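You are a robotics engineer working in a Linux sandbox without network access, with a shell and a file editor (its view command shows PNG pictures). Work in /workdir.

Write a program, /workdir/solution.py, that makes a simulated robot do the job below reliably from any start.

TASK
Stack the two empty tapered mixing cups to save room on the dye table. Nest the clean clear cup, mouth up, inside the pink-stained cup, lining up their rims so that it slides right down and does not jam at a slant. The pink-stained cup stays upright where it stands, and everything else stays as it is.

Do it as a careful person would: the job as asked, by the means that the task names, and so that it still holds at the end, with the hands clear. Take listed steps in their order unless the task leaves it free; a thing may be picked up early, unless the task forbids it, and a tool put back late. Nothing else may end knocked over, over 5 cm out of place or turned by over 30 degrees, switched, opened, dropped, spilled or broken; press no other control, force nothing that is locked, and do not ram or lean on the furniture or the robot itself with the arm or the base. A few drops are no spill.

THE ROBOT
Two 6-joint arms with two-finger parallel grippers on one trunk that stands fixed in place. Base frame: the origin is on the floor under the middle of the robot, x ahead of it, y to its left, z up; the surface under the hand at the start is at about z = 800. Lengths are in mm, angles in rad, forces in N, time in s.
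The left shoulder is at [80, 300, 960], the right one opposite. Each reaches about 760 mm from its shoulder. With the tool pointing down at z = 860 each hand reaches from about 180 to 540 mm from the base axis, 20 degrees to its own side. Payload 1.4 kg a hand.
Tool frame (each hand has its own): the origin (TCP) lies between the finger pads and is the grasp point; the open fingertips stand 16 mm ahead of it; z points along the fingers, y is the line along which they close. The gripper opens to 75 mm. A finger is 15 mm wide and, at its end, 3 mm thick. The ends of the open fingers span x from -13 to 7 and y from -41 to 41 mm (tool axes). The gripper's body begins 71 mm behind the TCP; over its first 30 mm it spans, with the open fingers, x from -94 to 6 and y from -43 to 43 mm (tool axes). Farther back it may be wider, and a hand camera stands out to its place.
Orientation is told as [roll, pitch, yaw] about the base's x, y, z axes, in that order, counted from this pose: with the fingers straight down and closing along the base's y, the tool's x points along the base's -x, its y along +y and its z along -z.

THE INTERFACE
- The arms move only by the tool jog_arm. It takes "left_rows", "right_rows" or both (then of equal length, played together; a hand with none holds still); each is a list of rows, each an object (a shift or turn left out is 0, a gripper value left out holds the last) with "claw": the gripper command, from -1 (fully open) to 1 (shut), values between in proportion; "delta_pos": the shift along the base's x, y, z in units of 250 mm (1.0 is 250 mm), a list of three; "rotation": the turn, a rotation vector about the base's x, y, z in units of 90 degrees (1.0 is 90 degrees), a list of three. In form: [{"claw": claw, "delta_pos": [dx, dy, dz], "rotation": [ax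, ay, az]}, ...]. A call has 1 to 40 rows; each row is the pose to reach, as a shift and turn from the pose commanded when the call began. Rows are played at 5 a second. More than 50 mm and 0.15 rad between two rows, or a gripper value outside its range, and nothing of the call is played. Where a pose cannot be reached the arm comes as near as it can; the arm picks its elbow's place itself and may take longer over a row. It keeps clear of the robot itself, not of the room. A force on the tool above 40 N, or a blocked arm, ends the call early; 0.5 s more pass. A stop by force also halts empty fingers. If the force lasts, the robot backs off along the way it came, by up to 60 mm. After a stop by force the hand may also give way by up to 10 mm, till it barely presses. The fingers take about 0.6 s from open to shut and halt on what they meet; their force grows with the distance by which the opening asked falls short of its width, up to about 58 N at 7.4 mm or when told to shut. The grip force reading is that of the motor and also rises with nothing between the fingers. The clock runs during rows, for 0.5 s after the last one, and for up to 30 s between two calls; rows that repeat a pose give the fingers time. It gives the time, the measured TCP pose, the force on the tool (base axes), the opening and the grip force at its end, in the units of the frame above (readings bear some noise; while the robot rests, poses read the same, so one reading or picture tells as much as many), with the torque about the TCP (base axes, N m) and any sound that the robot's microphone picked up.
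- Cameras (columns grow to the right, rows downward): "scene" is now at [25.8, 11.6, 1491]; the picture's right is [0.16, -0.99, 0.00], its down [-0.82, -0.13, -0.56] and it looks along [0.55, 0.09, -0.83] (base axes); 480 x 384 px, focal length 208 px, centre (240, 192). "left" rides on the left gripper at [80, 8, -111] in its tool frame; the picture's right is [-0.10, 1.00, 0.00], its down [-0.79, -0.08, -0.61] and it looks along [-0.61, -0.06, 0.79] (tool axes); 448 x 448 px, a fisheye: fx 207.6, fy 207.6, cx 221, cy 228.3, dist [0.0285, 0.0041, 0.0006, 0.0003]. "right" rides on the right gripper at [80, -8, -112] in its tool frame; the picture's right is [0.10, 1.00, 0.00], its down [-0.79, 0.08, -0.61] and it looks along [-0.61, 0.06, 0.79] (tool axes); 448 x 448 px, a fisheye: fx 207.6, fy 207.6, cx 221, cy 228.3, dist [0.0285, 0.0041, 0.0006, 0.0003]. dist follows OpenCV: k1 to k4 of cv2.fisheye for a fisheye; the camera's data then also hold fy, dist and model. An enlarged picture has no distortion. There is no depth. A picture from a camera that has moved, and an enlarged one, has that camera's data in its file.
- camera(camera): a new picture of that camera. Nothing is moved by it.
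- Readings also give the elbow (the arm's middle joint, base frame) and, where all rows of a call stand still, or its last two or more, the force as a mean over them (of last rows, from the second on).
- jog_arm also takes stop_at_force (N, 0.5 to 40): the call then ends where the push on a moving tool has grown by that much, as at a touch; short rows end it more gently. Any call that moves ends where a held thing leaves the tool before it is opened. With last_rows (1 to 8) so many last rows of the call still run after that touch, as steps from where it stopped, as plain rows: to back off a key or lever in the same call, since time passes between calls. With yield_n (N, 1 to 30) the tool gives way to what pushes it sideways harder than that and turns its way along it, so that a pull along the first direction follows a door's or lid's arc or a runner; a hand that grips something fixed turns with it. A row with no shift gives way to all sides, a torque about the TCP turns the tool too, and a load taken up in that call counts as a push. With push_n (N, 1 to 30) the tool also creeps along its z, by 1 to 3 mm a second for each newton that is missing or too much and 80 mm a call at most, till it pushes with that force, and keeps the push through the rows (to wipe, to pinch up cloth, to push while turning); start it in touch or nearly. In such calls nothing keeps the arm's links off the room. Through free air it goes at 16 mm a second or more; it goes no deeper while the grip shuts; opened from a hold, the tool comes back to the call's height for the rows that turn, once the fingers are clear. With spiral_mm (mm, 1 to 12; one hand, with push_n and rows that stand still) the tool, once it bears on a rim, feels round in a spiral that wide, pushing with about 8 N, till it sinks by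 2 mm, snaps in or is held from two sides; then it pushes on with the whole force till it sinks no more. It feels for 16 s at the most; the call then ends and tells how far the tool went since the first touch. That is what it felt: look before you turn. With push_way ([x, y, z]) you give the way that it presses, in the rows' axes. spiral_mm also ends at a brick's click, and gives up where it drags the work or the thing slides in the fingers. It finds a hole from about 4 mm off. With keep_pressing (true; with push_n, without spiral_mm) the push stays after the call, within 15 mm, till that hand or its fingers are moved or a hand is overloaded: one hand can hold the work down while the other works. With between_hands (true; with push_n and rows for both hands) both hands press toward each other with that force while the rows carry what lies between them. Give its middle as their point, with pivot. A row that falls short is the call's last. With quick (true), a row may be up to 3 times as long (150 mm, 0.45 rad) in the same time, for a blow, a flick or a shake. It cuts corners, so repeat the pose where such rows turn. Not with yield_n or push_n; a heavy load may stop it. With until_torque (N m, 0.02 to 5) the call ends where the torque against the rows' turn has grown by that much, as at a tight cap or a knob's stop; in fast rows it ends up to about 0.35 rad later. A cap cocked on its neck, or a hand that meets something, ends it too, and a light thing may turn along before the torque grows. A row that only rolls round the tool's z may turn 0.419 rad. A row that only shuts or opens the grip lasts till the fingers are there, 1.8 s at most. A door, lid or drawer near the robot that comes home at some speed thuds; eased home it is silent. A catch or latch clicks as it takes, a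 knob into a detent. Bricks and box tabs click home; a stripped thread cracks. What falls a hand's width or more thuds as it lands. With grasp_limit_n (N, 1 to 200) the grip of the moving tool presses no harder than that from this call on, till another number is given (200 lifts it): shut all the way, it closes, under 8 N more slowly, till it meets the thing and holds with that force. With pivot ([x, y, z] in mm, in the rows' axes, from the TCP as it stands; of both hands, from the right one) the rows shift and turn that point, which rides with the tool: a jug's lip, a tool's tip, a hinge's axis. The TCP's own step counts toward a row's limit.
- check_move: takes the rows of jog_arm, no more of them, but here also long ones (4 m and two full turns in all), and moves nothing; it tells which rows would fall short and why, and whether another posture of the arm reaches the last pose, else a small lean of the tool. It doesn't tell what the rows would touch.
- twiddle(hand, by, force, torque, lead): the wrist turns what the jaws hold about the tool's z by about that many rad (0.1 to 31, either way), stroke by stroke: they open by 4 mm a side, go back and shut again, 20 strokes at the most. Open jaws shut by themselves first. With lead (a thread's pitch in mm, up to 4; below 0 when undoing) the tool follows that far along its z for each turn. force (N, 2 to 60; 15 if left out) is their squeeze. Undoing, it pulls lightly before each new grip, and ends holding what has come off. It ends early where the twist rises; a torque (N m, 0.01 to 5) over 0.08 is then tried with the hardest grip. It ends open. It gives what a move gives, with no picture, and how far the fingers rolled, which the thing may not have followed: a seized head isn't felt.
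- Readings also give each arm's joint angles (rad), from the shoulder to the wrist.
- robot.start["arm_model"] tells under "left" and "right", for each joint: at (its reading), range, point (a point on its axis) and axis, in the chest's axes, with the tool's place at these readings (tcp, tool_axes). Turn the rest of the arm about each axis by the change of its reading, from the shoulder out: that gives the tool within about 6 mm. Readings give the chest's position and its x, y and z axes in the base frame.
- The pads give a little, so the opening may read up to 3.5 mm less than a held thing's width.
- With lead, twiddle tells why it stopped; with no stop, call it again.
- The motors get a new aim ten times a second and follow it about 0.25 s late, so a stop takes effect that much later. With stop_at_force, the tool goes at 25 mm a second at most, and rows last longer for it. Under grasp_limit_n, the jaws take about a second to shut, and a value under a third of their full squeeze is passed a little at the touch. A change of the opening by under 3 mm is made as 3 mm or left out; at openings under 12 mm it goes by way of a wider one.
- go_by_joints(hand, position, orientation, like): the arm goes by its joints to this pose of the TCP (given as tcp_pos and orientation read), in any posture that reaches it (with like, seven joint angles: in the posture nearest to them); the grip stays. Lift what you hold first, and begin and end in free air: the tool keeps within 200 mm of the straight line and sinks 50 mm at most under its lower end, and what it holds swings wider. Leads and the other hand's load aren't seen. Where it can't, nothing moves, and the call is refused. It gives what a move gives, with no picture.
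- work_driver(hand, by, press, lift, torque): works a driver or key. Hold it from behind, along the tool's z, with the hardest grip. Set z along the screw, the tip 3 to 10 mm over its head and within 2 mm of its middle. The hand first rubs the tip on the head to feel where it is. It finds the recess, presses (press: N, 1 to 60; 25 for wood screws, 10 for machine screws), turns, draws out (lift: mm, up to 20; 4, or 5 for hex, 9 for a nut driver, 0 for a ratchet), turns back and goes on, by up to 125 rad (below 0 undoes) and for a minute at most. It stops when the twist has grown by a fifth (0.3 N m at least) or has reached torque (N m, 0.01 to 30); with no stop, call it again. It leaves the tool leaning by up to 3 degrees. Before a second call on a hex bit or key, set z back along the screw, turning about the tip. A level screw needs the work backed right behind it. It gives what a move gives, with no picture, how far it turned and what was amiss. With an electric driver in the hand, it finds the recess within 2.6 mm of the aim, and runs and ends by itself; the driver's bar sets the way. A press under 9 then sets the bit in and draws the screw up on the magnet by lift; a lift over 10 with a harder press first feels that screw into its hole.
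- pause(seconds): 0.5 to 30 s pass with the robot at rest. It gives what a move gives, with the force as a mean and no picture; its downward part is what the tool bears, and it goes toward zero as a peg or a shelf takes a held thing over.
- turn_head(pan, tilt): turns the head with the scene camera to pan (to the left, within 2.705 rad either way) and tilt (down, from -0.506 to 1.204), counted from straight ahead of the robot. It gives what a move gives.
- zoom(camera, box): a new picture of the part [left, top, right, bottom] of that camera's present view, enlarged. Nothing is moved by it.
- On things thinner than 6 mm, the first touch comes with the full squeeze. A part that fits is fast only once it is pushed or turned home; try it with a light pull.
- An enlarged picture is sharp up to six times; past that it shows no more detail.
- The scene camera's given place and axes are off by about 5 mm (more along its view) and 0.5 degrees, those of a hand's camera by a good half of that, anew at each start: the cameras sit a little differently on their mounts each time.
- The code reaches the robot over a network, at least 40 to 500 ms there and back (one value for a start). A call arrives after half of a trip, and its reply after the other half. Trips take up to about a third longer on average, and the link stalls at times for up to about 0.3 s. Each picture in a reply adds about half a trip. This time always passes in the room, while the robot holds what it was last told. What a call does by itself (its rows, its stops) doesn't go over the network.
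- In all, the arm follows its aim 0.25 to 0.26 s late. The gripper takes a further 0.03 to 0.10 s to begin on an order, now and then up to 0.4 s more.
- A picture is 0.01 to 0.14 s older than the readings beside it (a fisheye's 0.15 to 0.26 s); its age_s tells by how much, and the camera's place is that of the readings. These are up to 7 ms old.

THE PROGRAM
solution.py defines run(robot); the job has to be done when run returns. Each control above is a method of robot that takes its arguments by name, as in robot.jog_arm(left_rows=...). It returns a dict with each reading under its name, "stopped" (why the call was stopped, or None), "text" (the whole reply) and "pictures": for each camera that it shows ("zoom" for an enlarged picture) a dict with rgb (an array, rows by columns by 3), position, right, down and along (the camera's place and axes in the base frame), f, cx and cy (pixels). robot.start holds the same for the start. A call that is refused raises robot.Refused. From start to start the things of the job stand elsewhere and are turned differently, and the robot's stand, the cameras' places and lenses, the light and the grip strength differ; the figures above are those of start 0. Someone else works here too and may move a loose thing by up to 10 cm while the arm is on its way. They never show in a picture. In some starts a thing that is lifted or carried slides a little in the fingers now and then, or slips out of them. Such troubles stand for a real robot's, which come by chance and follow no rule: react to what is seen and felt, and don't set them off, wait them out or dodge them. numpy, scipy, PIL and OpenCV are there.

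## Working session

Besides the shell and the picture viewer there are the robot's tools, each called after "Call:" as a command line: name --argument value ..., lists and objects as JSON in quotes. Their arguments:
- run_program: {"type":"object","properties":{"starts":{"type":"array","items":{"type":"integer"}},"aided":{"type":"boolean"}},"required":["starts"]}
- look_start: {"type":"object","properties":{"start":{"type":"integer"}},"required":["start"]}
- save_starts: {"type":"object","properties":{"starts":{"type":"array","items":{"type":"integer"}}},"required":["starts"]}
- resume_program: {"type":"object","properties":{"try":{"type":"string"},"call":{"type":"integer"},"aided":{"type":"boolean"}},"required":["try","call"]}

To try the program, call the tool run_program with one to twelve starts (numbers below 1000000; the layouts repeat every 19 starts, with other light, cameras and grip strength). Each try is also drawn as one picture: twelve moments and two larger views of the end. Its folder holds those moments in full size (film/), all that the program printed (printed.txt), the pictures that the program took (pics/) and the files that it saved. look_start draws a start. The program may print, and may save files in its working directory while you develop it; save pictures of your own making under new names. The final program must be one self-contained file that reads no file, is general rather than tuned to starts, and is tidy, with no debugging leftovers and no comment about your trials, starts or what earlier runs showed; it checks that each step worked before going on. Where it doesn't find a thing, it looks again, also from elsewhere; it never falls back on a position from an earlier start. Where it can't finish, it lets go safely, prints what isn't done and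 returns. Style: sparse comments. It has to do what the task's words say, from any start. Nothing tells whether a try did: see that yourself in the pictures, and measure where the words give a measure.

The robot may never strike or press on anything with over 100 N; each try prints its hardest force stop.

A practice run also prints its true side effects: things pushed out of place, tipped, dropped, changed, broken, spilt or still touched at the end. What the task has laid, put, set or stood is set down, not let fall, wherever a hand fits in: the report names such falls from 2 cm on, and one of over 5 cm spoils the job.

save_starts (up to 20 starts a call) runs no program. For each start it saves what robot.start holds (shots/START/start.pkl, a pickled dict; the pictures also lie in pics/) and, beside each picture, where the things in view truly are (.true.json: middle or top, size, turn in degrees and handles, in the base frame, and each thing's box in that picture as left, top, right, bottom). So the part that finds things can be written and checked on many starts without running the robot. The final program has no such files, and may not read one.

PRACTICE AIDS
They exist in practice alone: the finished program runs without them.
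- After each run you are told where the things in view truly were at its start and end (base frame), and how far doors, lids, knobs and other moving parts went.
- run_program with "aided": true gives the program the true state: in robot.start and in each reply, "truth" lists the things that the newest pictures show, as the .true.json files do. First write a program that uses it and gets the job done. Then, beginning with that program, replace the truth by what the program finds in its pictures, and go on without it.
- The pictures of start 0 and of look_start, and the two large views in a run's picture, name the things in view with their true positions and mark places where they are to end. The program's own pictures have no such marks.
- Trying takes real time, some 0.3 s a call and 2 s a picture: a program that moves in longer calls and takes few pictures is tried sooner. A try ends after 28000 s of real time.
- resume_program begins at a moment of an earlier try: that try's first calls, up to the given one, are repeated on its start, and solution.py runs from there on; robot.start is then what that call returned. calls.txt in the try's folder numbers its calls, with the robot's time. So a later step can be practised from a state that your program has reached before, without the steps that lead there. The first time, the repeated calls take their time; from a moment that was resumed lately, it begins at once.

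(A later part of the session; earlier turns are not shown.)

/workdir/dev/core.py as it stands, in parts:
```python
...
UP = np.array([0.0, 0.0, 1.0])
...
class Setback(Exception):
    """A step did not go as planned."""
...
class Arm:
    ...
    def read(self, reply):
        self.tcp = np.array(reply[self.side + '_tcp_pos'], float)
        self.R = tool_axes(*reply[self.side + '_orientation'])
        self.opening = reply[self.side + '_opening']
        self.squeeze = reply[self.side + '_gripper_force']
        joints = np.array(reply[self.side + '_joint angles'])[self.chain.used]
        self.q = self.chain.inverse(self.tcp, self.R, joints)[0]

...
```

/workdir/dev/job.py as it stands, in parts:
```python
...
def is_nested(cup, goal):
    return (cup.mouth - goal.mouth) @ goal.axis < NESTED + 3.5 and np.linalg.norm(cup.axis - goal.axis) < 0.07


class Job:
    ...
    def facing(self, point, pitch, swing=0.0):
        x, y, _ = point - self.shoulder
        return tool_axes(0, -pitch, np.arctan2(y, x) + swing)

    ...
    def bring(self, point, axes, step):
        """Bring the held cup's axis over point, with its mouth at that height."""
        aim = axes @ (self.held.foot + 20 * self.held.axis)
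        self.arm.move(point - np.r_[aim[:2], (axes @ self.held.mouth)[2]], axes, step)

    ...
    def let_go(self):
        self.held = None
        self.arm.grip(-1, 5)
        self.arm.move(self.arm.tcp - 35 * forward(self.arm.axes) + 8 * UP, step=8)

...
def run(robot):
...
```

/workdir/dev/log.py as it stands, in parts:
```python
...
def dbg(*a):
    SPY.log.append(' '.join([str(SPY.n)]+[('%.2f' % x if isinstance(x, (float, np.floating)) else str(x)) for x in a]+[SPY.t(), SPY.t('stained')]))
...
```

```bash
cd /workdir; ls; ls dev; wc -l dev/core.py dev/job.py; cat dev/core.py
```

```text
__pycache__
dev
pics
runs
shots
solution.py
start0
base.py
core.py
drop.py
e1.py
e2.py
e3.py
e4.py
e5.py
e6.py
e7.py
e8.py
e9.py
fingerfit.py
job.py
lag.py
log.py
mk.sh
mont.py
moved.py
ov.py
sf.py
sf1.py
sf2.py
shapefit.py
show.py
sum.py
t1.py
t2.py
t3.py
t4.py
t5.py
t6.py
vis.py
  494 dev/core.py
  352 dev/job.py
  846 total
"""Nest the clear mixing cup in the pink-stained one. Lengths in mm, angles in rad."""
import cv2
import numpy as np
from scipy import ndimage
from scipy.spatial.transform import Rotation as Rot

TABLE = 800.0
UP = np.array([0.0, 0.0, 1.0])
TOOL_DOWN = np.diag([-1.0, 1.0, -1.0])

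# Wall radii at foot and top; the rings (radius, height); the floor's arcs (radius, height, near side).
CLEAR = dict(height=79.6, foot=27.35, top=36.3, tube=1.05, side_points=20, find_score=0.52, track_score=0.37,
             rings=[(36.9, 79.3)], arcs=[(26.85, 0.0, True), (26.05, 1.1, True), (26.15, 1.6, False)])
STAINED = dict(height=83.4, foot=29.65, top=41.7, tube=0.9, side_points=20, find_score=0.48, track_score=0.44,
               rings=[(40.7, 82.9), (41.2, 74.4), (41.2, 69.35), (41.1, 64.3)], arcs=[(29.85, 1.9, True)])
CLEAR_RIM = dict(CLEAR, side_points=0, arcs=[])

# A finger's outline from the hand camera: tool x, y outside the pad, tool z; and point counts.
FINGER = [((6, 4.0, 16), (6, 8.5, -8.4), 7), ((6, 8.5, -8.4), (6, 23.8, -45), 7),
          ((6, 0.0, 16), (-5.8, 0.0, 16), 3), ((-5.8, 0.0, 16), (-45, 2.4, -27), 10)]

ACROSS = np.arange(-10, 10.1, 0.5)
JOINT_LAG = np.array([3.2, 14.0, 8.5, 8.0, 5.0, 4.0]) / 1000
CAMERA_AXES = ('right', 'down', 'along')


class Setback(Exception):
    """A step did not go as planned."""


def unit(v):
    return v / np.linalg.norm(v, axis=-1, keepdims=True)


def turn(vector):
    return Rot.from_rotvec(vector).as_matrix()


def turn_between(a, b):
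    w = np.cross(a, b)
    return turn(w * np.arctan2(np.linalg.norm(w), a @ b) / max(np.linalg.norm(w), 1e-12))


def rotvec(R):
    return Rot.from_matrix(R).as_rotvec()


def tool_axes(roll, pitch, yaw):
    return Rot.from_euler('xyz', [roll, pitch, yaw]).as_matrix() @ TOOL_DOWN


def grid(*ranges):
    return np.stack(np.meshgrid(*ranges), -1).reshape(-1, len(ranges)).astype(float)


# ---------------------------------------------------------------- pictures

def project(pic, points):
    d = np.asarray(points, float) - pic['position']
    x, y, z = d @ pic['right'], d @ pic['down'], d @ pic['along']
    if 'dist' in pic:
        r = np.hypot(x, y) + 1e-9
        a = np.arctan2(r, z)
        scale = a * np.polyval([*pic['dist'][::-1], 1], a * a) / r
    else:
        scale = 1 / np.maximum(z, 1.0)
    return np.stack([pic['cx'] + pic['f'] * x * scale,
                     pic['cy'] + pic.get('fy', pic['f']) * y * scale], -1)


def sample(image, at):
    at = at.astype(np.float32) - 0.5
    return cv2.remap(image, at[..., 0], at[..., 1], cv2.INTER_LINEAR,
                     borderMode=cv2.BORDER_REPLICATE)


class Lines:
    """Points on a thing's visible lines, with their tangents and tube radii."""

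    def __init__(self, parts):
        self.points = np.vstack([p for p, _, _ in parts])
        self.tangents = np.vstack([np.broadcast_to(t, p.shape) for p, t, _ in parts])
        self.tube = np.concatenate([np.full(len(p), w) for p, _, w in parts])


class Cup:
    def __init__(self, shape, foot, axis=UP, score=0.0):
        self.shape, self.score = shape, score
        self.foot, self.axis = np.array(foot, float), np.array(axis, float)

    @property
    def middle(self):
        return self.foot + self.axis * self.shape['height'] / 2

    @property
    def mouth(self):
        return self.foot + self.axis * self.shape['height']

    def apart(self, other):
        return np.linalg.norm((self.foot - other.foot)[:2])

    def moved(self, shift=0.0, R=np.eye(3), about=0.0):
        return Cup(self.shape, R @ (self.foot - about) + about + shift, R @ self.axis, self.score)

    def lines(self, eye):
        """The floor's edge, the two sides and the rings, as they show from eye."""
        shape, foot, axis = self.shape, self.foot, self.axis
        above = (eye - foot) @ axis
        toward = eye - foot - above * axis
        e1 = unit(toward)
        e2 = np.cross(axis, e1)

        def ring(a):
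            return np.outer(np.cos(a), e1) + np.outer(np.sin(a), e2)

        slope = (shape['top'] - shape['foot']) / shape['height']
        side = np.arccos(np.clip((shape['foot'] + slope * above) / np.linalg.norm(toward), -0.9, 0.9))
        parts = []
        for r, z, near in shape['arcs']:
            a = np.linspace(-side, side, 20) if near else np.linspace(side + 0.2, 2 * np.pi - side - 0.2, 20)
            parts.append((foot + z * axis + r * ring(a), ring(a + np.pi / 2), 0.0))
        z = np.linspace(8, shape['rings'][-1][1] - 6, shape['side_points'])[:, None]
        for e in ring(np.array([-side, side])):
            parts.append((foot + z * axis + (shape['foot'] + slope * z) * e, unit(axis + slope * e), 0.0))
        for i, (r, z) in enumerate(shape['rings']):
            a = np.linspace(-np.pi, np.pi, 28 if i else 56, endpoint=False)
            parts.append((foot + z * axis + r * ring(a), ring(a + np.pi / 2), shape['tube']))
        return Lines(parts)


class View:
    """A picture, prepared for matching lines against its edges."""

    def __init__(self, pic):
        self.pic, self.eye = pic, np.array(pic['position'], float)
        grey = 20 * np.sqrt(pic['rgb'].astype(np.float32).mean(2) + 8)
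        self.grey = cv2.GaussianBlur(grey, (0, 0), 0.8)
        slopes = np.abs(cv2.Sobel(cv2.blur(self.grey, (1, 7)), cv2.CV_32F, 1, 0, ksize=1))
        self.grain = max(0.3, float(np.percentile(slopes, 40)))
        self.maps = {}

    def strength(self, slope):
        return slope ** 2 / (slope ** 2 + (3 * self.grain) ** 2)

    def trace(self, lines):
        """Each point's pixel, direction and normal, and how far it moves across with x, y and z."""
        at = project(self.pic, lines.points)
        along = unit(project(self.pic, lines.points + 0.2 * lines.tangents) - at + 1e-9)
        normal = np.c_[-along[:, 1], along[:, 0]]
        gain = [((project(self.pic, lines.points + 0.1 * e) - at) * normal).sum(1) * 10 for e in np.eye(3)]
        return at, along, normal, np.stack(gain, 1)

    def edge_maps(self, spread):
        """Thinned edges in twelve directions, widened by spread pixels."""
        if spread not in self.maps:
            angles = np.arange(12) * np.pi / 12
            normals = np.c_[np.cos(angles), np.sin(angles)]
            y, x = np.mgrid[-7:8, -7:8]
            slopes = []
            for c, s in normals:
                n, t = x * c + y * s, y * c - x * s
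                kernel = n * np.exp(-n * n / 1.2 - t * t / 18)
                slopes.append(np.abs(cv2.filter2D(self.grey, -1, kernel / (kernel * n).sum())))
            best = np.max(slopes, 0)
            pixels = np.dstack(np.indices(best.shape)[::-1]) + 0.5
            disc = cv2.getStructuringElement(cv2.MORPH_ELLIPSE, (2 * spread + 1,) * 2)
            maps = []
            for n, m in zip(normals, slopes):
                crest = (m >= sample(m, pixels + n)) & (m >= sample(m, pixels - n)) & (m > 0.8 * best)
                edges = cv2.dilate((self.strength(m) * crest).astype(np.float32), disc)
                maps.append(np.pad(cv2.GaussianBlur(edges, (0, 0), spread / 2), 1, constant_values=0.25))
            self.maps[spread] = np.array(maps)
        return self.maps[spread]

    def match(self, lines, shifts, spread):
        """A rough score for each shift of the lines."""
        _, _, normal, gain = self.trace(lines)
        way = np.round(np.arctan2(normal[:, 1], normal[:, 0]) / np.pi * 12).astype(int) % 12
        maps = self.edge_maps(spread)
        half = normal * (lines.tube * np.linalg.norm(gain, axis=1))[:, None]
        middle = project(self.pic, lines.points + shifts[:, None]) + 1
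        return sum(maps[way, at[..., 1].clip(0, maps.shape[1] - 1), at[..., 0].clip(0, maps.shape[2] - 1)].mean(1)
                   for at in ((middle - half).astype(int), (middle + half).astype(int)))

    def evidence(self, lines):
        """The strength of an edge, or of a tube's two edges, at offsets across each point."""
        at, along, normal, gain = self.trace(lines)

        def slope(offset):
            c = at[:, None] + (ACROSS + offset)[..., None] * normal[:, None]
            n, t = 0.75 * normal[:, None], along[:, None]
            return sum(sample(self.grey, c + k * t + n) - sample(self.grey, c + k * t - n)
                       for k in (-3, -1.5, 0, 1.5, 3)) / 7.5

        half = np.maximum(lines.tube * np.linalg.norm(gain, axis=1), 1.4)[:, None] * (lines.tube[:, None] > 0)
        a, b = slope(-half), slope(half)
        d = np.sqrt(np.abs(a * b)) * np.where((a * b > 0) & (half > 0), np.clip(half / 2 - 0.4, 0, 1), 1)
        crest = d >= ndimage.maximum_filter1d(d, 7, axis=1)
        rank = np.sqrt(d / (ndimage.maximum_filter1d(d, 21, axis=1) + 1e-6))
        seen = ((at > 3) & (at < np.array(self.grey.shape[::-1]) - 3)).all(1)
        return self.strength(d) * crest * rank * seen[:, None], gain, seen


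def pull_to_edges(strength, J, prior, rest, width):
    """The step that draws points with motion J to nearby edges, and how well each then lies."""
    x = np.zeros(J.shape[1])
    for _ in range(8):
        w = strength * np.exp(-0.5 * ((ACROSS - (J @ x)[:, None]) / width) ** 2)
        total = w.sum(1)
        aim = w @ ACROSS / (total + 1e-9)
        weight = total / (total + 0.25) / width ** 2
        x = np.linalg.solve(J.T @ (weight[:, None] * J) + np.diag(prior), J.T @ (weight * aim) + prior * rest)
    return x, (strength * np.exp(-0.5 * (ACROSS - (J @ x)[:, None]) ** 2)).max(1)


def best_shifts(shifts, scores, count, apart):
    scores, chosen = scores.copy(), []
    while len(chosen) < count and scores.max() > 0:
        chosen.append(shifts[scores.argmax()])
        scores[np.linalg.norm(shifts - chosen[-1], axis=1) < apart] = 0
    return chosen


def likeliest(cups):
    return max(cups, key=lambda cup: cup.score)


def fit_cup(view, guess, lean=0.1, rise=30.0, widths=(3, 2, 1.2, 0.8)):
    """The cup's pose near guess; lean and rise tell how far its axis and height are in doubt."""
    cup = guess
    prior = 1 / np.array([30, 30, rise, lean, lean, lean]) ** 2
    for width in widths:
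        lines = cup.lines(view.eye)
        strength, gain, seen = view.evidence(lines)
        J = np.c_[gain, np.cross(lines.points - cup.middle, gain)]
        rest = np.r_[guess.middle - cup.middle, np.cross(cup.axis, guess.axis)]
        x, hit = pull_to_edges(strength, J, prior, rest, width)
        cup = cup.moved(x[:3], turn(x[3:]), cup.middle)
    cup.score, cup.hit = hit.sum() / max(seen.sum(), 0.8 * len(seen)), hit
    return cup


def best_fit(view, seeds, allowed=lambda cup: True):
    """The best allowed fit from the seeds and from hops around the best so far, or None."""
    fits = [cup for cup in (fit_cup(view, seed) for seed in seeds) if allowed(cup)]
    random = np.random.default_rng(0)
    for lift in (-5, 5, 0, 0, 0, 0) * 6 if fits else ():
        best = likeliest(fits)
        shift = lift * best.axis + random.normal(0, 0.8, 3) + random.normal(0, 3) * unit(best.middle - view.eye)
        cup = fit_cup(view, best.moved(shift, turn(random.normal(0, 0.02, 3)), best.mouth), widths=(2, 1.2, 0.8))
        fits += [cup] if allowed(cup) else []
    return likeliest(fits) if fits else None


def search_cup(view, guess, reach):
    """The best fit within about reach of guess."""
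    ray = guess.middle - view.eye
    step = max(4 * (ray @ view.pic['along']) / view.pic['f'], reach / 14)
    ray = unit(ray)
    side = unit(np.cross(ray, view.pic['down']))
    across, deep = (np.linspace(-reach, reach, 2 * int(reach / s) + 3) for s in (step, 2 * step))
    shifts = grid(across, across, deep) @ [side, np.cross(ray, side), ray]
    seeds = [guess]
    for lean in (-0.04, 0, 0.04):
        cup = guess.moved(0, turn(lean * side), guess.middle)
        scores = view.match(cup.lines(view.eye), shifts, 3)
        seeds += [cup.moved(s) for s in best_shifts(shifts, scores, 6, 2 * step)]
    return best_fit(view, seeds)


def search_table(view, shape, centre, half, rise):
    """The likeliest upright cups within half of centre, on a table that may lie off by rise."""
    count = int(np.ceil(half / 50))
    size = half / count
    steps, tiles = np.arange(-size, size, 3), size * np.arange(1 - count, count, 2)
    tile = grid(steps, steps, np.arange(-rise, rise + 1, 4))
    feet = np.r_[centre[:2], TABLE] + grid(tiles, tiles, [0])
    scores = np.concatenate([view.match(Cup(shape, foot).lines(view.eye), tile, 1) for foot in feet])
    places = best_shifts(np.vstack([foot + tile for foot in feet]), scores, 10, min(20, half / 3))
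    fits = (fit_cup(view, Cup(shape, place), 0.01 + rise / 500, 3 + rise) for place in places)
    return sorted(fits, key=lambda cup: -cup.score)


def search_inside(view, outer):
    """The clear cup as it sits in the outer cup, judged by its rim; None if no rim shows there."""
    def fits_in(shift):
        return (shift[..., 2] > 3) & (np.hypot(shift[..., 0], shift[..., 1]) < 2 + 0.3 * shift[..., 2])

    flush = Cup(CLEAR_RIM, outer.mouth - CLEAR['height'] * outer.axis, outer.axis)
    shifts = grid(np.arange(-14, 14.1, 1.0), np.arange(-14, 14.1, 1.0), np.arange(3.5, 45, 0.75))
    shifts = shifts[fits_in(shifts)]
    scores = view.match(flush.lines(view.eye), shifts, 2)
    seeds = [flush.moved(s) for s in best_shifts(shifts, scores, 20, 2)]
    rim = best_fit(view, seeds, lambda rim: fits_in(rim.mouth - outer.mouth))
    if rim:
        near_and_far = np.roll(rim.hit, len(rim.hit) // 4).reshape(2, -1).mean(1)
        return Cup(CLEAR, rim.foot, rim.axis, near_and_far.min())


def finger_lines(tcp, R, opening):
    parts = []
    for a, b, count in FINGER:
        for side in (-1, 1):
            start, end = ((np.add(p, [0, opening / 2, 0]) * [1, side, 1]) @ R.T + tcp for p in (a, b))
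            share = (np.arange(count)[:, None] + 0.5) / count
            parts.append((start + share * (end - start), unit(end - start), 0.0))
    return Lines(parts)


def fit_fingers(view, tcp, R, opening):
    """How far the fingers show from where they should, and how well they match."""
    steps = np.arange(-12, 12.1, 1.5)
    shifts = grid(steps, steps, steps)
    scores = view.match(finger_lines(tcp, R, opening), shifts, 3)
    fits = []
    for shift in best_shifts(shifts, scores, 4, 4):
        for width in (3.0, 1.5, 0.8):
            strength, gain, _ = view.evidence(finger_lines(tcp + shift, R, opening))
            x, hit = pull_to_edges(strength, gain, np.full(3, 0.05), -shift, width)
            shift = shift + x
        fits.append((shift, hit.mean()))
    return max(fits, key=lambda fit: fit[1])


# ---------------------------------------------------------------- the arm

class Chain:
    """An arm's kinematics."""

    def __init__(self, model, chest, chest_axes):
        self.used = [i for i, axis in enumerate(model['axis']) if np.any(axis)]
        self.at = np.array(model['at'])[self.used]
        self.low, self.high = np.array(model['range'])[self.used].T
        self.point = np.array(model['point'])[self.used] @ chest_axes + chest
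        self.axis = unit(np.array(model['axis'], float)[self.used] @ chest_axes)
        self.tcp = np.array(model['tcp']) @ chest_axes + chest
        self.tool = Rot.from_matrix((np.array(model['tool_axes']) @ chest_axes).T).as_matrix()

    def forward(self, q):
        R, t, axes, points = np.eye(3), np.zeros(3), [], []
        for step, point, axis in zip(turn(self.axis * (q - self.at)[:, None]), self.point, self.axis):
            axes.append(R @ axis)
            points.append(R @ point + t)
            t, R = R @ (point - step @ point) + t, R @ step
        return R @ self.tcp + t, R @ self.tool, np.array(axes), np.array(points)

    def inverse(self, tcp, R, q):
        """Joint angles for a pose, and by how much they miss it."""
        for _ in range(60):
            p, now, axes, points = self.forward(q)
            error = np.r_[tcp - p, 200 * rotvec(R @ now.T)]
            if np.linalg.norm(error) < 0.01:
                break
            J = np.vstack([np.cross(axes, p - points).T, 200 * axes.T])
            step = np.linalg.solve(J.T @ J + 25 * np.eye(6), J.T @ error)
            q = np.clip(q + step * min(1, 0.3 / (np.abs(step).max() + 1e-12)), self.low, self.high)
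        return q, np.linalg.norm(error)


class Arm:
    """Moves a hand along straight lines, leading each joint by its lag from friction."""

    def __init__(self, robot, side):
        start = robot.start
        self.robot, self.side = robot, side
        self.chain = Chain(start['arm_model'][side], np.array(start['chest position']),
                           np.array(start['chest axes']))
        self.level = np.eye(3)  # turns the tool's axes as read into its axes as seen
        self.sag = np.zeros(6)  # how far the joints tend to rest off their aim
        self.read(start)
        self.asked = self.tcp, self.R

    @property
    def axes(self):
        return self.level @ self.R

    def read(self, reply):
        self.tcp = np.array(reply[self.side + '_tcp_pos'], float)
        self.R = tool_axes(*reply[self.side + '_orientation'])
        self.opening = reply[self.side + '_opening']
        self.squeeze = reply[self.side + '_gripper_force']
        joints = np.array(reply[self.side + '_joint angles'])[self.chain.used]
        self.q = self.chain.inverse(self.tcp, self.R, joints)[0]

    def reaches(self, tcp, axes):
        return self.chain.inverse(tcp, self.level.T @ axes, self.q)[1] < 0.5

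    def play(self, poses, claw=None, **options):
        for first in range(0, len(poses), 40):
            part = poses[first:first + 40]
            rows = [{'delta_pos': ((p - self.asked[0]) / 250).tolist(),
                     'rotation': (rotvec(R @ self.asked[1].T) / (np.pi / 2)).tolist()} for p, R in part]
            if claw is not None:
                rows = [dict(row, claw=claw) for row in rows]
            reply = self.robot.jog_arm(**{self.side + '_rows': rows}, **options)
            self.read(reply)
            if reply['stopped']:
                self.asked = self.tcp, self.R
                raise Setback(reply['stopped'])
            self.asked = part[-1]

    def move(self, tcp, axes=None, step=20.0):
        shift = tcp - self.tcp
        spin = np.zeros(3) if axes is None else rotvec(self.level.T @ axes @ self.R.T)
        length = max(np.linalg.norm(shift) / step, np.linalg.norm(spin) / 0.08)
        count = int(np.ceil(1.5 * length)) + 2
        lead = self.chain.inverse(*self.asked, self.q)[0] - self.q
        q = anchor = self.q
        poses = [self.asked]
        q0, lead0 = q, lead  #DBG
        for u in np.arange(1, count + 1) / count:
            u = u * u * (3 - 2 * u)
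            q = self.chain.inverse(self.tcp + u * shift, turn(u * spin) @ self.R, q)[0]
            moving = np.abs(q - anchor) > 0.15 * JOINT_LAG
            lead = np.where(moving, np.sign(q - anchor) * JOINT_LAG - self.sag, lead)
            anchor = np.where(moving, q, anchor)
            (p0, R0), (p1, R1) = poses[-1], self.chain.forward(q + lead)[:2]
            w = rotvec(R1 @ R0.T)
            pieces = int(max(np.linalg.norm(p1 - p0) / min(45, step + 5), np.linalg.norm(w) / 0.13)) + 1
            poses += [(p0 + k * (p1 - p0), turn(k * w) @ R0) for k in np.arange(1, pieces + 1) / pieces]
        self.play(poses[1:] + poses[-1:] * 3)
        self.sag = np.clip(self.sag + 0.3 * (self.q - q), -JOINT_LAG, JOINT_LAG)
        SPY.moves.append(dict(q0=q0, lead0=lead0, q1=q, lead=lead, got=self.q, tcp=tcp, at=self.tcp, n=SPY.n))  #DBG

    def grip(self, claw, rows, **options):
        self.play([self.asked] * rows, claw, **options)


def around(cup, margin):
    """Points that enclose a cup with a margin."""
    e1 = unit(np.cross(cup.axis, [0.6, 0.8, 0.0] if abs(cup.axis[2]) > 0.5 else UP))
    a = np.arange(8) * np.pi / 4
    ring = np.outer(np.cos(a), e1) + np.outer(np.sin(a), np.cross(cup.axis, e1))
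    return np.vstack([cup.foot - margin * cup.axis + (cup.shape['foot'] + margin) * ring,
                      cup.mouth + margin * cup.axis + (cup.shape['top'] + margin) * ring])


class HeadEye:
    def __init__(self, robot):
        self.robot = robot
        self.pic = robot.start['pictures']['scene']

    def face(self, point):
        x, y, z = point - self.pic['position']
        self.robot.turn_head(pan=float(np.arctan2(y, x)), tilt=float(min(np.arctan2(-z, np.hypot(x, y)), 1.2)))
        self.pic = self.robot.camera(camera='scene')['pictures']['scene']

    def view(self, points):
        """An enlarged picture around points."""
        size = np.array(self.pic['rgb'].shape[1::-1], float)
        at = project(self.pic, points).clip(0, size)
        share = np.clip((np.ptp(at, axis=0) / size).max(), 1 / 6, 0.9)
        corner = np.clip((at.min(0) + at.max(0) - share * size) / 2, 0, (1 - share) * size)
        box = np.r_[corner, corner + share * size].tolist()
        return View(self.robot.zoom(camera='scene', box=box)['pictures']['zoom'])


class HandEye:
    """A hand's camera. Its pictures are placed so that they agree with the hand's fingers."""

    def __init__(self, robot, arm):
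        self.robot, self.arm = robot, arm
        pic = robot.start['pictures'][arm.side]
        self.size = np.array(pic['rgb'].shape[1::-1], float)
        self.lens = dict(pic, position=np.zeros(3), **dict(zip(CAMERA_AXES, np.eye(3))))
        self.place = (pic['position'] - arm.tcp) @ arm.R
        self.axes = np.array([pic[k] for k in CAMERA_AXES]) @ arm.R
        self.error = np.zeros(3)
        self.calibrated = False

    def view(self, points):
        """An enlarged picture around points. Its window is square, so a strip is enough to set it."""
        arm = self.arm
        rays = ((points - arm.tcp) @ arm.axes - self.place + self.error) @ self.axes.T
        flat = (rays[:, :2] / np.maximum(rays[:, 2:], 1.0)).clip(-1.8, 1.8)
        (x, y), half = (flat.min(0) + flat.max(0)) / 2, max(np.ptp(flat, axis=0).max() / 2, 0.2)
        ends = project(self.lens, [[x, y - half, 1], [x, y + half, 1]]).clip(1, self.size - 1)
        box = [ends[:, 0].mean() - 1, ends[0, 1], ends[:, 0].mean() + 1, ends[1, 1]]
        pic = self.robot.zoom(camera=arm.side, box=[float(v) for v in box])['pictures']['zoom']
        arm.R = Rot.from_matrix(np.array([pic[k] for k in CAMERA_AXES]).T @ self.axes).as_matrix()
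        arm.tcp = pic['position'] - arm.R @ self.place
        arm.q = arm.chain.inverse(arm.tcp, arm.R, arm.q)[0]
        position = arm.tcp + arm.axes @ (self.place - self.error)
        return View(dict(pic, position=position, **dict(zip(CAMERA_AXES, self.axes @ arm.axes.T))))

    def calibrate(self):
        arm = self.arm
        points = finger_lines(arm.tcp, arm.axes, arm.opening).points
        view = self.view(np.vstack([points + s for s in grid([-8, 8], [-8, 8], [-8, 8])]))
        shift, score = fit_fingers(view, arm.tcp, arm.axes, arm.opening)
        dbg('calib', round(score, 2), shift @ arm.axes)  #DBG
        if score < 0.55:
            raise Setback('the hand camera does not show the fingers')
        self.error, self.calibrated = self.error + shift @ arm.axes, True
```

```bash
cd /workdir; cat dev/job.py
```

```text
# ---------------------------------------------------------------- the job

WORK_AREA = np.array([600.0, 0.0, TABLE])
GRIP_POINT = np.array([-3.0, 0.0, 5.5])  # where the clear cup's mouth is to lie in the tool
GRIP_FORCE = 10.0
NESTED = 5.0  # how far the nested cup's rim stands above the other's
CARRY = 108.0  # how far the cup is lifted to clear the other's rim
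SAFE_HEIGHT = TABLE + 175.0
FAR = 26  # how far a cup may be off when the hand first looks at it


def tip_depth(axes, point):
    """How far the fingertips reach below a point given in the tool's frame."""
    return max((axes @ (point - [7.0, y, 16.0]))[2] for y in (-37.0, 37.0))


def forward(axes):
    return unit(axes[:, 2] * [1, 1, 0])


def is_nested(cup, goal):
    return (cup.mouth - goal.mouth) @ goal.axis < NESTED + 3.5 and np.linalg.norm(cup.axis - goal.axis) < 0.07


class Job:
    def __init__(self, robot):
        self.arm = Arm(robot, 'left')
        self.hand, self.head = HandEye(robot, self.arm), HeadEye(robot)
        self.shoulder = self.arm.chain.point[0]
        self.held = None  # the clear cup in the tool's frame
        self.pitch = np.radians(64)
        self.swing = 0.0  # the hand's turn from the line between shoulder and cup
        self.spot = None  # where the clear cup stood on the table

    # -- looking

    def look_over(self, eye, centre, half, rise=0):
        """The cups in a patch of the table, each told by a picture of its own."""
        view = eye.view(centre + grid([-half, half], [-half, half], [0, 85]))
        keep('wide', view, None, None)  #DBG
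        cups, tried = [], []
        for shape in (STAINED, CLEAR):
            for guess in search_table(view, shape, centre, half + 40, rise)[:3]:
                if guess.score < 0.42 or any(guess.apart(other) < 30 for other in tried):
                    continue
                tried.append(guess)
                close = eye.view(around(guess, 15))
                stained, clear = (search_table(close, s, guess.foot, 15, rise)[0] for s in (STAINED, CLEAR))
                keep('head', close, guess, None)  #DBG
                dbg('cand', guess.foot, guess.score, 'stained', stained.score, 'clear', clear.score)  #DBG
                if stained.score > 0.56:
                    cups.append(stained)
                elif clear.score > 0.62:
                    cups.append(clear)
                if cups and cups[-1].shape is shape:
                    break
        return cups

    def survey(self):
        """The stained cup, and the clear one if it stands apart from it."""
        def best(shape):
            return max((cup for cup in cups if cup.shape is shape), key=lambda cup: cup.score, default=None)

        def complete():
            return best(STAINED) and (self.held or best(CLEAR))

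        self.head.face(WORK_AREA)
        cups = self.look_over(self.head, WORK_AREA, 200)
        patches = WORK_AREA + grid([-120, 120], [-130, 130], [0])
        if not complete():
            self.stand_aside()
        for patch in patches:
            if not complete():
                self.head.face(patch)
                cups += self.look_over(self.head, patch, 120)
        for patch in patches:
            if not complete():
                cups += self.look_over(self.hand, patch, 120, 32)
        if not best(STAINED):
            raise Setback('the pink-stained cup is not in sight')
        return best(CLEAR), best(STAINED)

    def sight(self, guess, reach, trust=0.0):
        """A cup at rest as the hand sees it. Its seeming lean tells how the hand truly stands."""
        arm = self.arm
        for reach in (reach, FAR):
            view = self.hand.view(around(guess, reach))
            cup = search_cup(view, guess, reach)
            keep('sight', view, guess, cup, arm)  #DBG
            dbg('sight', 'clear' if cup.shape is CLEAR else 'stained', 'mouth', cup.mouth, 'off', cup.mouth - guess.mouth, 'lean', np.degrees(cup.axis[:2]), 'tool', (cup.mouth - arm.tcp) @ arm.axes, cup.score)  #DBG
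            good = cup.score > cup.shape['find_score' if reach == FAR else 'track_score']
            if good and cup.apart(guess) < reach + 3 and np.linalg.norm(cup.axis - guess.axis) < 0.2:
                break
            if cup.score > 0.4:
                guess = guess.moved((cup.mouth - guess.mouth) * [1, 1, 0])
        else:
            raise Setback('a cup is not where it was seen')
        change = turn(trust * rotvec(turn_between(cup.axis, guess.axis)))
        arm.level = change @ arm.level
        mouth = cup.moved(0, change, arm.tcp).mouth
        return Cup(cup.shape, mouth - cup.shape['height'] * guess.axis, guess.axis, cup.score)

    def in_hand(self):
        return self.held.moved(self.arm.tcp, self.arm.axes)

    def feel_hold(self):
        if not 20 < self.arm.opening < 74.5:
            self.held = None
            raise Setback('the clear cup is not in the fingers')

    def check_hold(self):
        """Measure how the cup lies in the fingers now."""
        self.feel_hold()
        arm, guess = self.arm, self.in_hand()
        for reach in (8, 20):
            view = self.hand.view(around(guess, reach))
            cup = search_cup(view, guess, reach)
            keep('held', view, guess, cup, arm)  #DBG
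            dbg('held', arm.tcp, 'tool', (cup.mouth - arm.tcp) @ arm.axes, 'lean', np.degrees(cup.axis[:2]), np.degrees(cup.axis @ arm.axes)[1:], cup.score, arm.opening, arm.squeeze)  #DBG
            if cup.score > CLEAR['track_score']:
                self.held = cup.moved(-arm.tcp).moved(0, arm.axes.T)
                return
        raise Setback('the clear cup does not show in the fingers')

    # -- moving

    def facing(self, point, pitch, swing=0.0):
        x, y, _ = point - self.shoulder
        return tool_axes(0, -pitch, np.arctan2(y, x) + swing)

    def carrying(self, point, swing=0.0):
        """Tool axes that face point and keep what is held upright."""
        axes = self.facing(point, self.pitch, swing)
        return turn_between(axes @ self.held.axis, UP) @ axes if self.held else axes

    def bring(self, point, axes, step):
        """Bring the held cup's axis over point, with its mouth at that height."""
        aim = axes @ (self.held.foot + 20 * self.held.axis)
        self.arm.move(point - np.r_[aim[:2], (axes @ self.held.mouth)[2]], axes, step)

    def rise(self):
        arm = self.arm
        top = self.spot.mouth[2] + CARRY if self.held else SAFE_HEIGHT
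        if arm.tcp[2] < top - 8:
            arm.move(np.r_[arm.tcp[:2], top], step=12)

    def stand_aside(self):
        """Take the hand out of the head's view, to where its own camera overlooks the table."""
        self.rise()
        place = np.r_[self.shoulder[:2] + [450, 0], max(self.arm.tcp[2], SAFE_HEIGHT)]
        self.arm.move(place, self.carrying(place, -0.6), 15 if self.held else 25)

    def choose_grip(self, cup, goal):
        """A lean of the tool that reaches both cups, and a way in that passes the stained cup."""
        def reaches(pitch, other, spare, swing=0.0):
            axes = self.facing(other.foot, pitch, swing)
            return all(self.arm.reaches(other.mouth + out * forward(axes) + up * UP, axes)
                       for out, up in ((-45, 0), (spare, CARRY)))

        def room(swing):
            back = -forward(self.facing(cup.foot, self.pitch, swing))[:2]
            offset = (goal.foot - cup.foot)[:2]
            return min(100.0, np.linalg.norm(offset - np.clip(offset @ back, 0, 200) * back))

        pitches = [pitch for spare in (20, 0) for pitch in np.radians([64, 68, 72, 76, 58, 52])
                   if reaches(pitch, cup, spare) and reaches(pitch, goal, spare)]
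        if not pitches:
            raise Setback('a cup is out of reach')
        self.pitch = pitches[0]
        swings = [s for s in (self.swing, 0, -0.2, 0.2, -0.4, 0.4, -0.6, 0.6)
                  if s == 0 or reaches(self.pitch, cup, 0, s)]
        return turn_between(UP, cup.axis) @ self.facing(cup.foot, self.pitch, max(swings, key=room))

    # -- the steps

    def pick(self, cup, goal):
        """Take the clear cup across its rim, sliding the open fingers on from behind."""
        arm, inside = self.arm, cup.apart(goal) < 45
        axes = self.choose_grip(cup, goal)
        dbg('pitch', np.degrees(self.pitch), forward(axes))  #DBG
        spare = cup.mouth[2] - goal.mouth[2] - tip_depth(axes, GRIP_POINT) - 2 if inside else 0
        grip = GRIP_POINT + min(spare, 0) * UP @ axes

        def approach(back, up, step):
            arm.move(cup.mouth - axes @ grip - back * forward(axes) + up * UP, axes, step)

        def miss():
            return np.abs((cup.mouth - arm.tcp) @ arm.axes - grip)

        self.rise()
        approach(45, 68, 25)
        if not self.hand.calibrated:
            self.hand.calibrate()
        cup = self.sight(cup, FAR, 0.8)
        approach(40, 0, 12)
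        cup = self.sight(cup, 9, 0.7)
        for _ in range(3):
            approach(22, 0, 6)
            cup = self.sight(cup, 6, 0.3)
            if miss()[1] < 2.5:
                break
        for _ in range(4):
            approach(0, 0, 6)
            cup = self.sight(cup, 6)
            if (miss() < [3.0, 4.0, 4.0]).all():
                break
        if miss().max() > 6:
            raise Setback('the fingers did not come to the rim')
        if not inside:
            self.spot = cup
        self.held = cup.moved(-arm.tcp).moved(0, arm.axes.T)
        arm.grip(1, 8, grasp_limit_n=GRIP_FORCE)
        self.feel_hold()
        arm.move(arm.tcp + 25 * cup.axis, step=8)
        self.check_hold()
        self.rise()
        self.feel_hold()

    def place(self, goal):
        """Lower the held cup into the stained one till the fingers are at its rim, and let go."""
        arm = self.arm

        def lower(height, step):
            self.bring(goal.mouth + height * UP, self.carrying(goal.foot, swing), step)
            self.check_hold()

        def offset():
            cup = self.in_hand()
            return np.linalg.norm((cup.foot + 20 * cup.axis - goal.mouth)[:2])

        def tip_gap():
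            return arm.tcp[2] - tip_depth(arm.axes, np.zeros(3)) - goal.mouth[2]

        over = np.r_[goal.foot[:2], self.spot.mouth[2] + CARRY]
        for swing in (self.swing, 0.0):
            axes = self.carrying(goal.foot, swing)
            if arm.reaches(over - axes @ self.held.mouth, axes):
                break
        else:
            self.set_down(goal)
            raise Setback('the stained cup is out of reach with this grip')
        self.bring(over, axes, 15)
        self.check_hold()
        goal = self.sight(goal, FAR, 0.7)
        for height, within in ((92, 4.0), (48, 2.0)):
            for _ in range(3):
                lower(height, 8)
                goal = self.sight(goal, 7, 0.5)
                dbg('gap', height, self.in_hand().mouth - goal.mouth, self.in_hand().foot - goal.foot)  #DBG
                if offset() < within:
                    break
            if offset() > within + 3:
                raise Setback('the cups are not lined up')
        for _ in range(4):
            lower(tip_depth(arm.axes, self.held.mouth) + 7.5, 6)
            goal = self.sight(goal, 6)
            dbg('gap', tip_gap(), self.in_hand().mouth - goal.mouth, self.in_hand().foot - goal.foot)  #DBG
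            if 4.5 < tip_gap() < 9.5:
                break
        if tip_gap() > 14 or offset() > 6:
            raise Setback('the clear cup does not go down')
        self.let_go()
        return goal

    def let_go(self):
        self.held = None
        self.arm.grip(-1, 5)
        self.arm.move(self.arm.tcp - 35 * forward(self.arm.axes) + 8 * UP, step=8)

    def set_down(self, goal=None):
        """Stand the held cup back where it was taken from."""
        spot = self.spot
        if goal and spot.apart(goal) < 110:
            spot = spot.moved(unit((spot.foot - goal.foot) * [1, 1, 0]) * (110 - spot.apart(goal)))
        self.rise()
        axes = self.carrying(spot.foot)
        self.bring(spot.mouth + CARRY * UP, axes, 15)
        self.bring(spot.mouth + 15 * UP, axes, 10)
        self.bring(spot.mouth - 2 * UP, axes, 4)
        self.let_go()

    def inspect(self, goal):
        """Both cups, seen from a little above the stained one's rim."""
        arm = self.arm
        axes = self.facing(goal.foot, self.pitch)
        for back, up in ((40, 62), (20, 80), (60, 75)):
            place = goal.mouth - back * forward(axes) + up * UP
            if np.linalg.norm(place - arm.tcp) > 80:
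                self.rise()
                arm.move(np.r_[place[:2], arm.tcp[2]], axes, 25)
            arm.move(place, axes, 12)
            if not self.hand.calibrated:
                self.hand.calibrate()
            goal = self.sight(goal, FAR, 0.5)
            view = self.hand.view(goal.mouth + grid([-42, 42], [-42, 42], [-15, 45]))
            cup = search_inside(view, goal)
            keep('inside', view, goal, cup, arm)  #DBG
            dbg('inside', cup and (cup.mouth - goal.mouth, np.degrees(cup.axis[:2]), round(float(cup.score), 2)))  #DBG
            if cup and cup.score > 0.54:
                return cup, goal
        raise Setback('the clear cup shows neither on the table nor in the stained cup')

    def attempt(self):
        cup, goal = self.survey()
        if cup and not self.held:
            self.pick(cup, goal)
        if self.held:
            goal = self.place(goal)
        for _ in range(2):
            cup, goal = self.inspect(goal)
            if is_nested(cup, goal):
                return
            self.pick(cup, goal)
            goal = self.place(goal)
        raise Setback('the clear cup does not slide right down')

    def recover(self):
        if self.held:
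            self.arm.grip(1, 4)
            self.feel_hold()
        else:
            self.let_go()
        self.stand_aside()


def run(robot):
    job = Job(robot)
    troubles = (Setback, robot.Refused)

    def succeeds(step):
        try:
            step()
        except troubles as trouble:
            dbg('SETBACK', step.__name__, trouble)  #DBG
            reasons.append(trouble)
            return False
        return True

    reasons = []
    for job.swing in (0.0, 0.0, 0.2, -0.2, 0.0, 0.2):
        if succeeds(job.attempt):
            succeeds(job.stand_aside)
            print('The clear cup is nested in the pink-stained cup.')
            return
        why = reasons[-1]
        succeeds(job.recover) or succeeds(job.recover)
    if job.held:
        succeeds(job.set_down)
        succeeds(job.recover)
    print('Not done: the clear cup is not nested in the pink-stained cup, since', why)
```

```bash
cd /workdir; cp dev/job.py dev/job_021.bak; cp dev/core.py dev/core_021.bak
python3 - <<'EOF'
import re
c=open('dev/core.py').read()
c=c.replace("        self.squeeze = reply[self.side + '_gripper_force']\n","")
c=c.replace("""        self.foot, self.axis = np.array(foot, float), np.array(axis, float)
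""","""        self.foot, self.axis = np.array(foot, float), np.array(axis, float)
        self.hit = None  # after a fit: how well each point of its lines lies on an edge
""")
open('dev/core.py','w').write(c)
j=open('dev/job.py').read()
j=j.replace(", arm.opening, arm.squeeze)  #DBG",", arm.opening)  #DBG")
j=j.replace("""        if not inside:
            self.spot = cup
""","""        if not (inside and self.spot):
            self.spot = cup
""")
j=j.replace("""        self.bring(spot.mouth - 2 * UP, axes, 4)
        self.let_go()
""","""        try:
            self.bring(spot.mouth - 2 * UP, axes, 4)
        finally:
            self.let_go()
""")
j=j.replace("""        arm = self.arm
        axes = self.facing(goal.foot, self.pitch)
        for back, up in""","""        arm, found = self.arm, None
        axes = self.facing(goal.foot, self.pitch)
        for back, up in""")
j=j.replace("""            if cup and cup.score > 0.54:
                return cup, goal
        raise Setback('the clear cup shows neither on the table nor in the stained cup')
""","""            if cup and cup.score > 0.54:
                found = cup, goal
                if is_nested(cup, goal):
                    break
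        if not found:
            raise Setback('the clear cup shows neither on the table nor in the stained cup')
        return found
""")
i=j.index("def run(robot):")
j=j[:i]+'''def run(robot):
    def trouble_in(step):
        try:
            step()
        except (Setback, robot.Refused) as trouble:
            dbg('SETBACK', step.__name__, trouble)  #DBG
            return trouble
        return None

    job = Job(robot)
    for swing in (0.0, 0.0, 0.2, -0.2, 0.0, 0.2):
        job.swing = swing
        why = trouble_in(job.attempt)
        if why is None:
            trouble_in(job.stand_aside)
            print('The clear cup is nested in the pink-stained cup.')
            return
        if trouble_in(job.recover):
            trouble_in(job.recover)
    for _ in range(2):
        if job.held:
            trouble_in(job.set_down)
            trouble_in(job.recover)
    print(f'Not done: the clear cup is not nested in the pink-stained cup ({why}).')
'''
open('dev/job.py','w').write(j)
EOF
diff dev/job_021.bak dev/job.py; cat dev/mk.sh; cat dev/log.py; cat dev/drop.py; cat dev/moved.py
```

```text
121c121
<             dbg('held', arm.tcp, 'tool', (cup.mouth - arm.tcp) @ arm.axes, 'lean', np.degrees(cup.axis[:2]), np.degrees(cup.axis @ arm.axes)[1:], cup.score, arm.opening, arm.squeeze)  #DBG
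---
>             dbg('held', arm.tcp, 'tool', (cup.mouth - arm.tcp) @ arm.axes, 'lean', np.degrees(cup.axis[:2]), np.degrees(cup.axis @ arm.axes)[1:], cup.score, arm.opening)  #DBG
211c211
<         if not inside:
---
>         if not (inside and self.spot):
281,282c281,284
<         self.bring(spot.mouth - 2 * UP, axes, 4)
<         self.let_go()
---
>         try:
>             self.bring(spot.mouth - 2 * UP, axes, 4)
>         finally:
>             self.let_go()
286c288
<         arm = self.arm
---
>         arm, found = self.arm, None
302,303c304,309
<                 return cup, goal
<         raise Setback('the clear cup shows neither on the table nor in the stained cup')
---
>                 found = cup, goal
>                 if is_nested(cup, goal):
>                     break
>         if not found:
>             raise Setback('the clear cup shows neither on the table nor in the stained cup')
>         return found
329,332c335
<     job = Job(robot)
<     troubles = (Setback, robot.Refused)
< 
<     def succeeds(step):
---
>     def trouble_in(step):
335c338
<         except troubles as trouble:
---
>         except (Setback, robot.Refused) as trouble:
337,344c340,348
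<             reasons.append(trouble)
<             return False
<         return True
< 
<     reasons = []
<     for job.swing in (0.0, 0.0, 0.2, -0.2, 0.0, 0.2):
<         if succeeds(job.attempt):
<             succeeds(job.stand_aside)
---
>             return trouble
>         return None
> 
>     job = Job(robot)
>     for swing in (0.0, 0.0, 0.2, -0.2, 0.0, 0.2):
>         job.swing = swing
>         why = trouble_in(job.attempt)
>         if why is None:
>             trouble_in(job.stand_aside)
347,352c351,357
<         why = reasons[-1]
<         succeeds(job.recover) or succeeds(job.recover)
<     if job.held:
<         succeeds(job.set_down)
<         succeeds(job.recover)
<     print('Not done: the clear cup is not nested in the pink-stained cup, since', why)
---
>         if trouble_in(job.recover):
>             trouble_in(job.recover)
>     for _ in range(2):
>         if job.held:
>             trouble_in(job.set_down)
>             trouble_in(job.recover)
>     print(f'Not done: the clear cup is not nested in the pink-stained cup ({why}).')
cat /workdir/dev/core.py /workdir/dev/job.py /workdir/dev/log.py > /workdir/solution.py && python3 -m py_compile /workdir/solution.py
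import pickle
np.set_printoptions(precision=1, suppress=True, linewidth=220)
class Spy:
    def __init__(s, robot):
        s.r = robot; s.start = robot.start; s.Refused = robot.Refused; s.truth = {}; s.pics = []; s.moves = []; s.n = 0; s.last = robot.start; s.log = []; s.note(robot.start)
    def note(s, r):
        for t in r.get('truth') or []:
            if 'cup' in t['name']: s.truth[t['name'].split()[0]] = t
        if 'left_tcp_pos' in r: s.last = r
    def __getattr__(s, name):
        def f(**k):
            r = getattr(s.r, name)(**k); s.n += 1; s.note(r)
            if r.get('stopped'): dbg('STOP', r['stopped'][:140])
            return r
        return f
    def t(s, name='clear'):
        t = s.truth.get(name)
        return f"[{name[0]} {[int(v) for v in t['centre']]} t{t['tilt']}]" if t else ''
SPY = None
def dbg(*a):
    SPY.log.append(' '.join([str(SPY.n)]+[('%.2f' % x if isinstance(x, (float, np.floating)) else str(x)) for x in a]+[SPY.t(), SPY.t('stained')]))
def keep(tag, view, guess, fit, arm=None):
    c = lambda k: None if k is None else dict(name='clear' if k.shape is CLEAR else 'stained', foot=k.foot, axis=k.axis, score=k.score)
    SPY.pics.append(dict(call=SPY.n, tag=tag, pic=view.pic, guess=c(guess), fit=c(fit), truth=dict(SPY.truth),
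                         tool=None if arm is None else (arm.tcp, arm.axes, arm.opening, arm.level)))
_run = run
def run(robot):
    global SPY
    SPY = Spy(robot)
    try: _run(SPY)
    finally:
        pickle.dump(SPY.pics, open('pics.pkl', 'wb')); pickle.dump(SPY.moves, open('moves.pkl', 'wb')); open('log.txt', 'w').write('\n'.join(SPY.log)+'\n')

def _jog(s, **k):
    rows = k['left_rows']
    if 'rng' not in s.__dict__:
        s.rng = np.random.default_rng(int(s.start['pictures']['scene']['rgb'].sum()) % 9973); s.when = s.rng.choice(DROP_AT); s.k = -1
    if s.k >= 0 or rows[0].get('claw') == 1: s.k += 1
    if s.k == s.when:
        i = int(s.rng.integers(1, len(rows)-2)); rows = rows+rows[-1:]*8
        k['left_rows'] = [dict(r, claw=-1 if i <= n < i+4 else 1) for n, r in enumerate(rows)]
        s.log.append(f'DROP in move {s.k} row {i} of {len(rows)-8}')
    r = s.r.jog_arm(**k); s.n += 1; s.note(r)
    if r.get('stopped'): dbg('STOP', r['stopped'][:140])
    return r
Spy.jog_arm = _jog
DROP_AT = [2, 2, 3, 3, 3, 4]

_survey, _sight = Job.survey, Job.sight
def survey(self):
    cup, goal = _survey(self)
    if 'rng' not in self.__dict__:
        self.rng = np.random.default_rng(int(SPY.start['pictures']['scene']['rgb'].sum()) % 9973); self.k = 0; self.dropped = False
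    a, r = self.rng.uniform(0, 2*np.pi), self.rng.uniform(30, 100); d = np.array([r*np.cos(a), r*np.sin(a), 0]); self.k += 1
    if self.k == 1: cup = cup.moved(d); dbg('FAKE clear', d)
    if self.k == 2 or (self.k == 1 and False): goal = goal.moved(d); dbg('FAKE stained', d)
    return cup, goal
def sight(self, guess, reach, trust=0.0):
    c = _sight(self, guess, reach, trust)
    if reach == 7 and not self.dropped:
        self.dropped = True; a, r = self.rng.uniform(0, 2*np.pi), self.rng.uniform(10, 22)
        self.arm.move(self.arm.tcp+[r*np.cos(a), r*np.sin(a), 0]); self.arm.grip(-1, 4); self.arm.grip(1, 8); SPY.zoom(camera='scene', box=[100, 100, 380, 324]); dbg('DROP', r)
    return c
Job.survey, Job.sight = survey, sight
```

```bash
cd /workdir; cat > dev/fail.py <<'EOF'

def _place(self, goal):
    raise Setback('emulated')
Job.place = _place
EOF
cat > dev/regrip.py <<'EOF'

_nested = is_nested
_calls = [0]
def is_nested(cup, goal):
    _calls[0] += 1
    return _calls[0] > 3 and _nested(cup, goal)
EOF
sh dev/mk.sh; cat dev/fail.py >> solution.py; python3 -m py_compile solution.py
```

```text
(no output)
```

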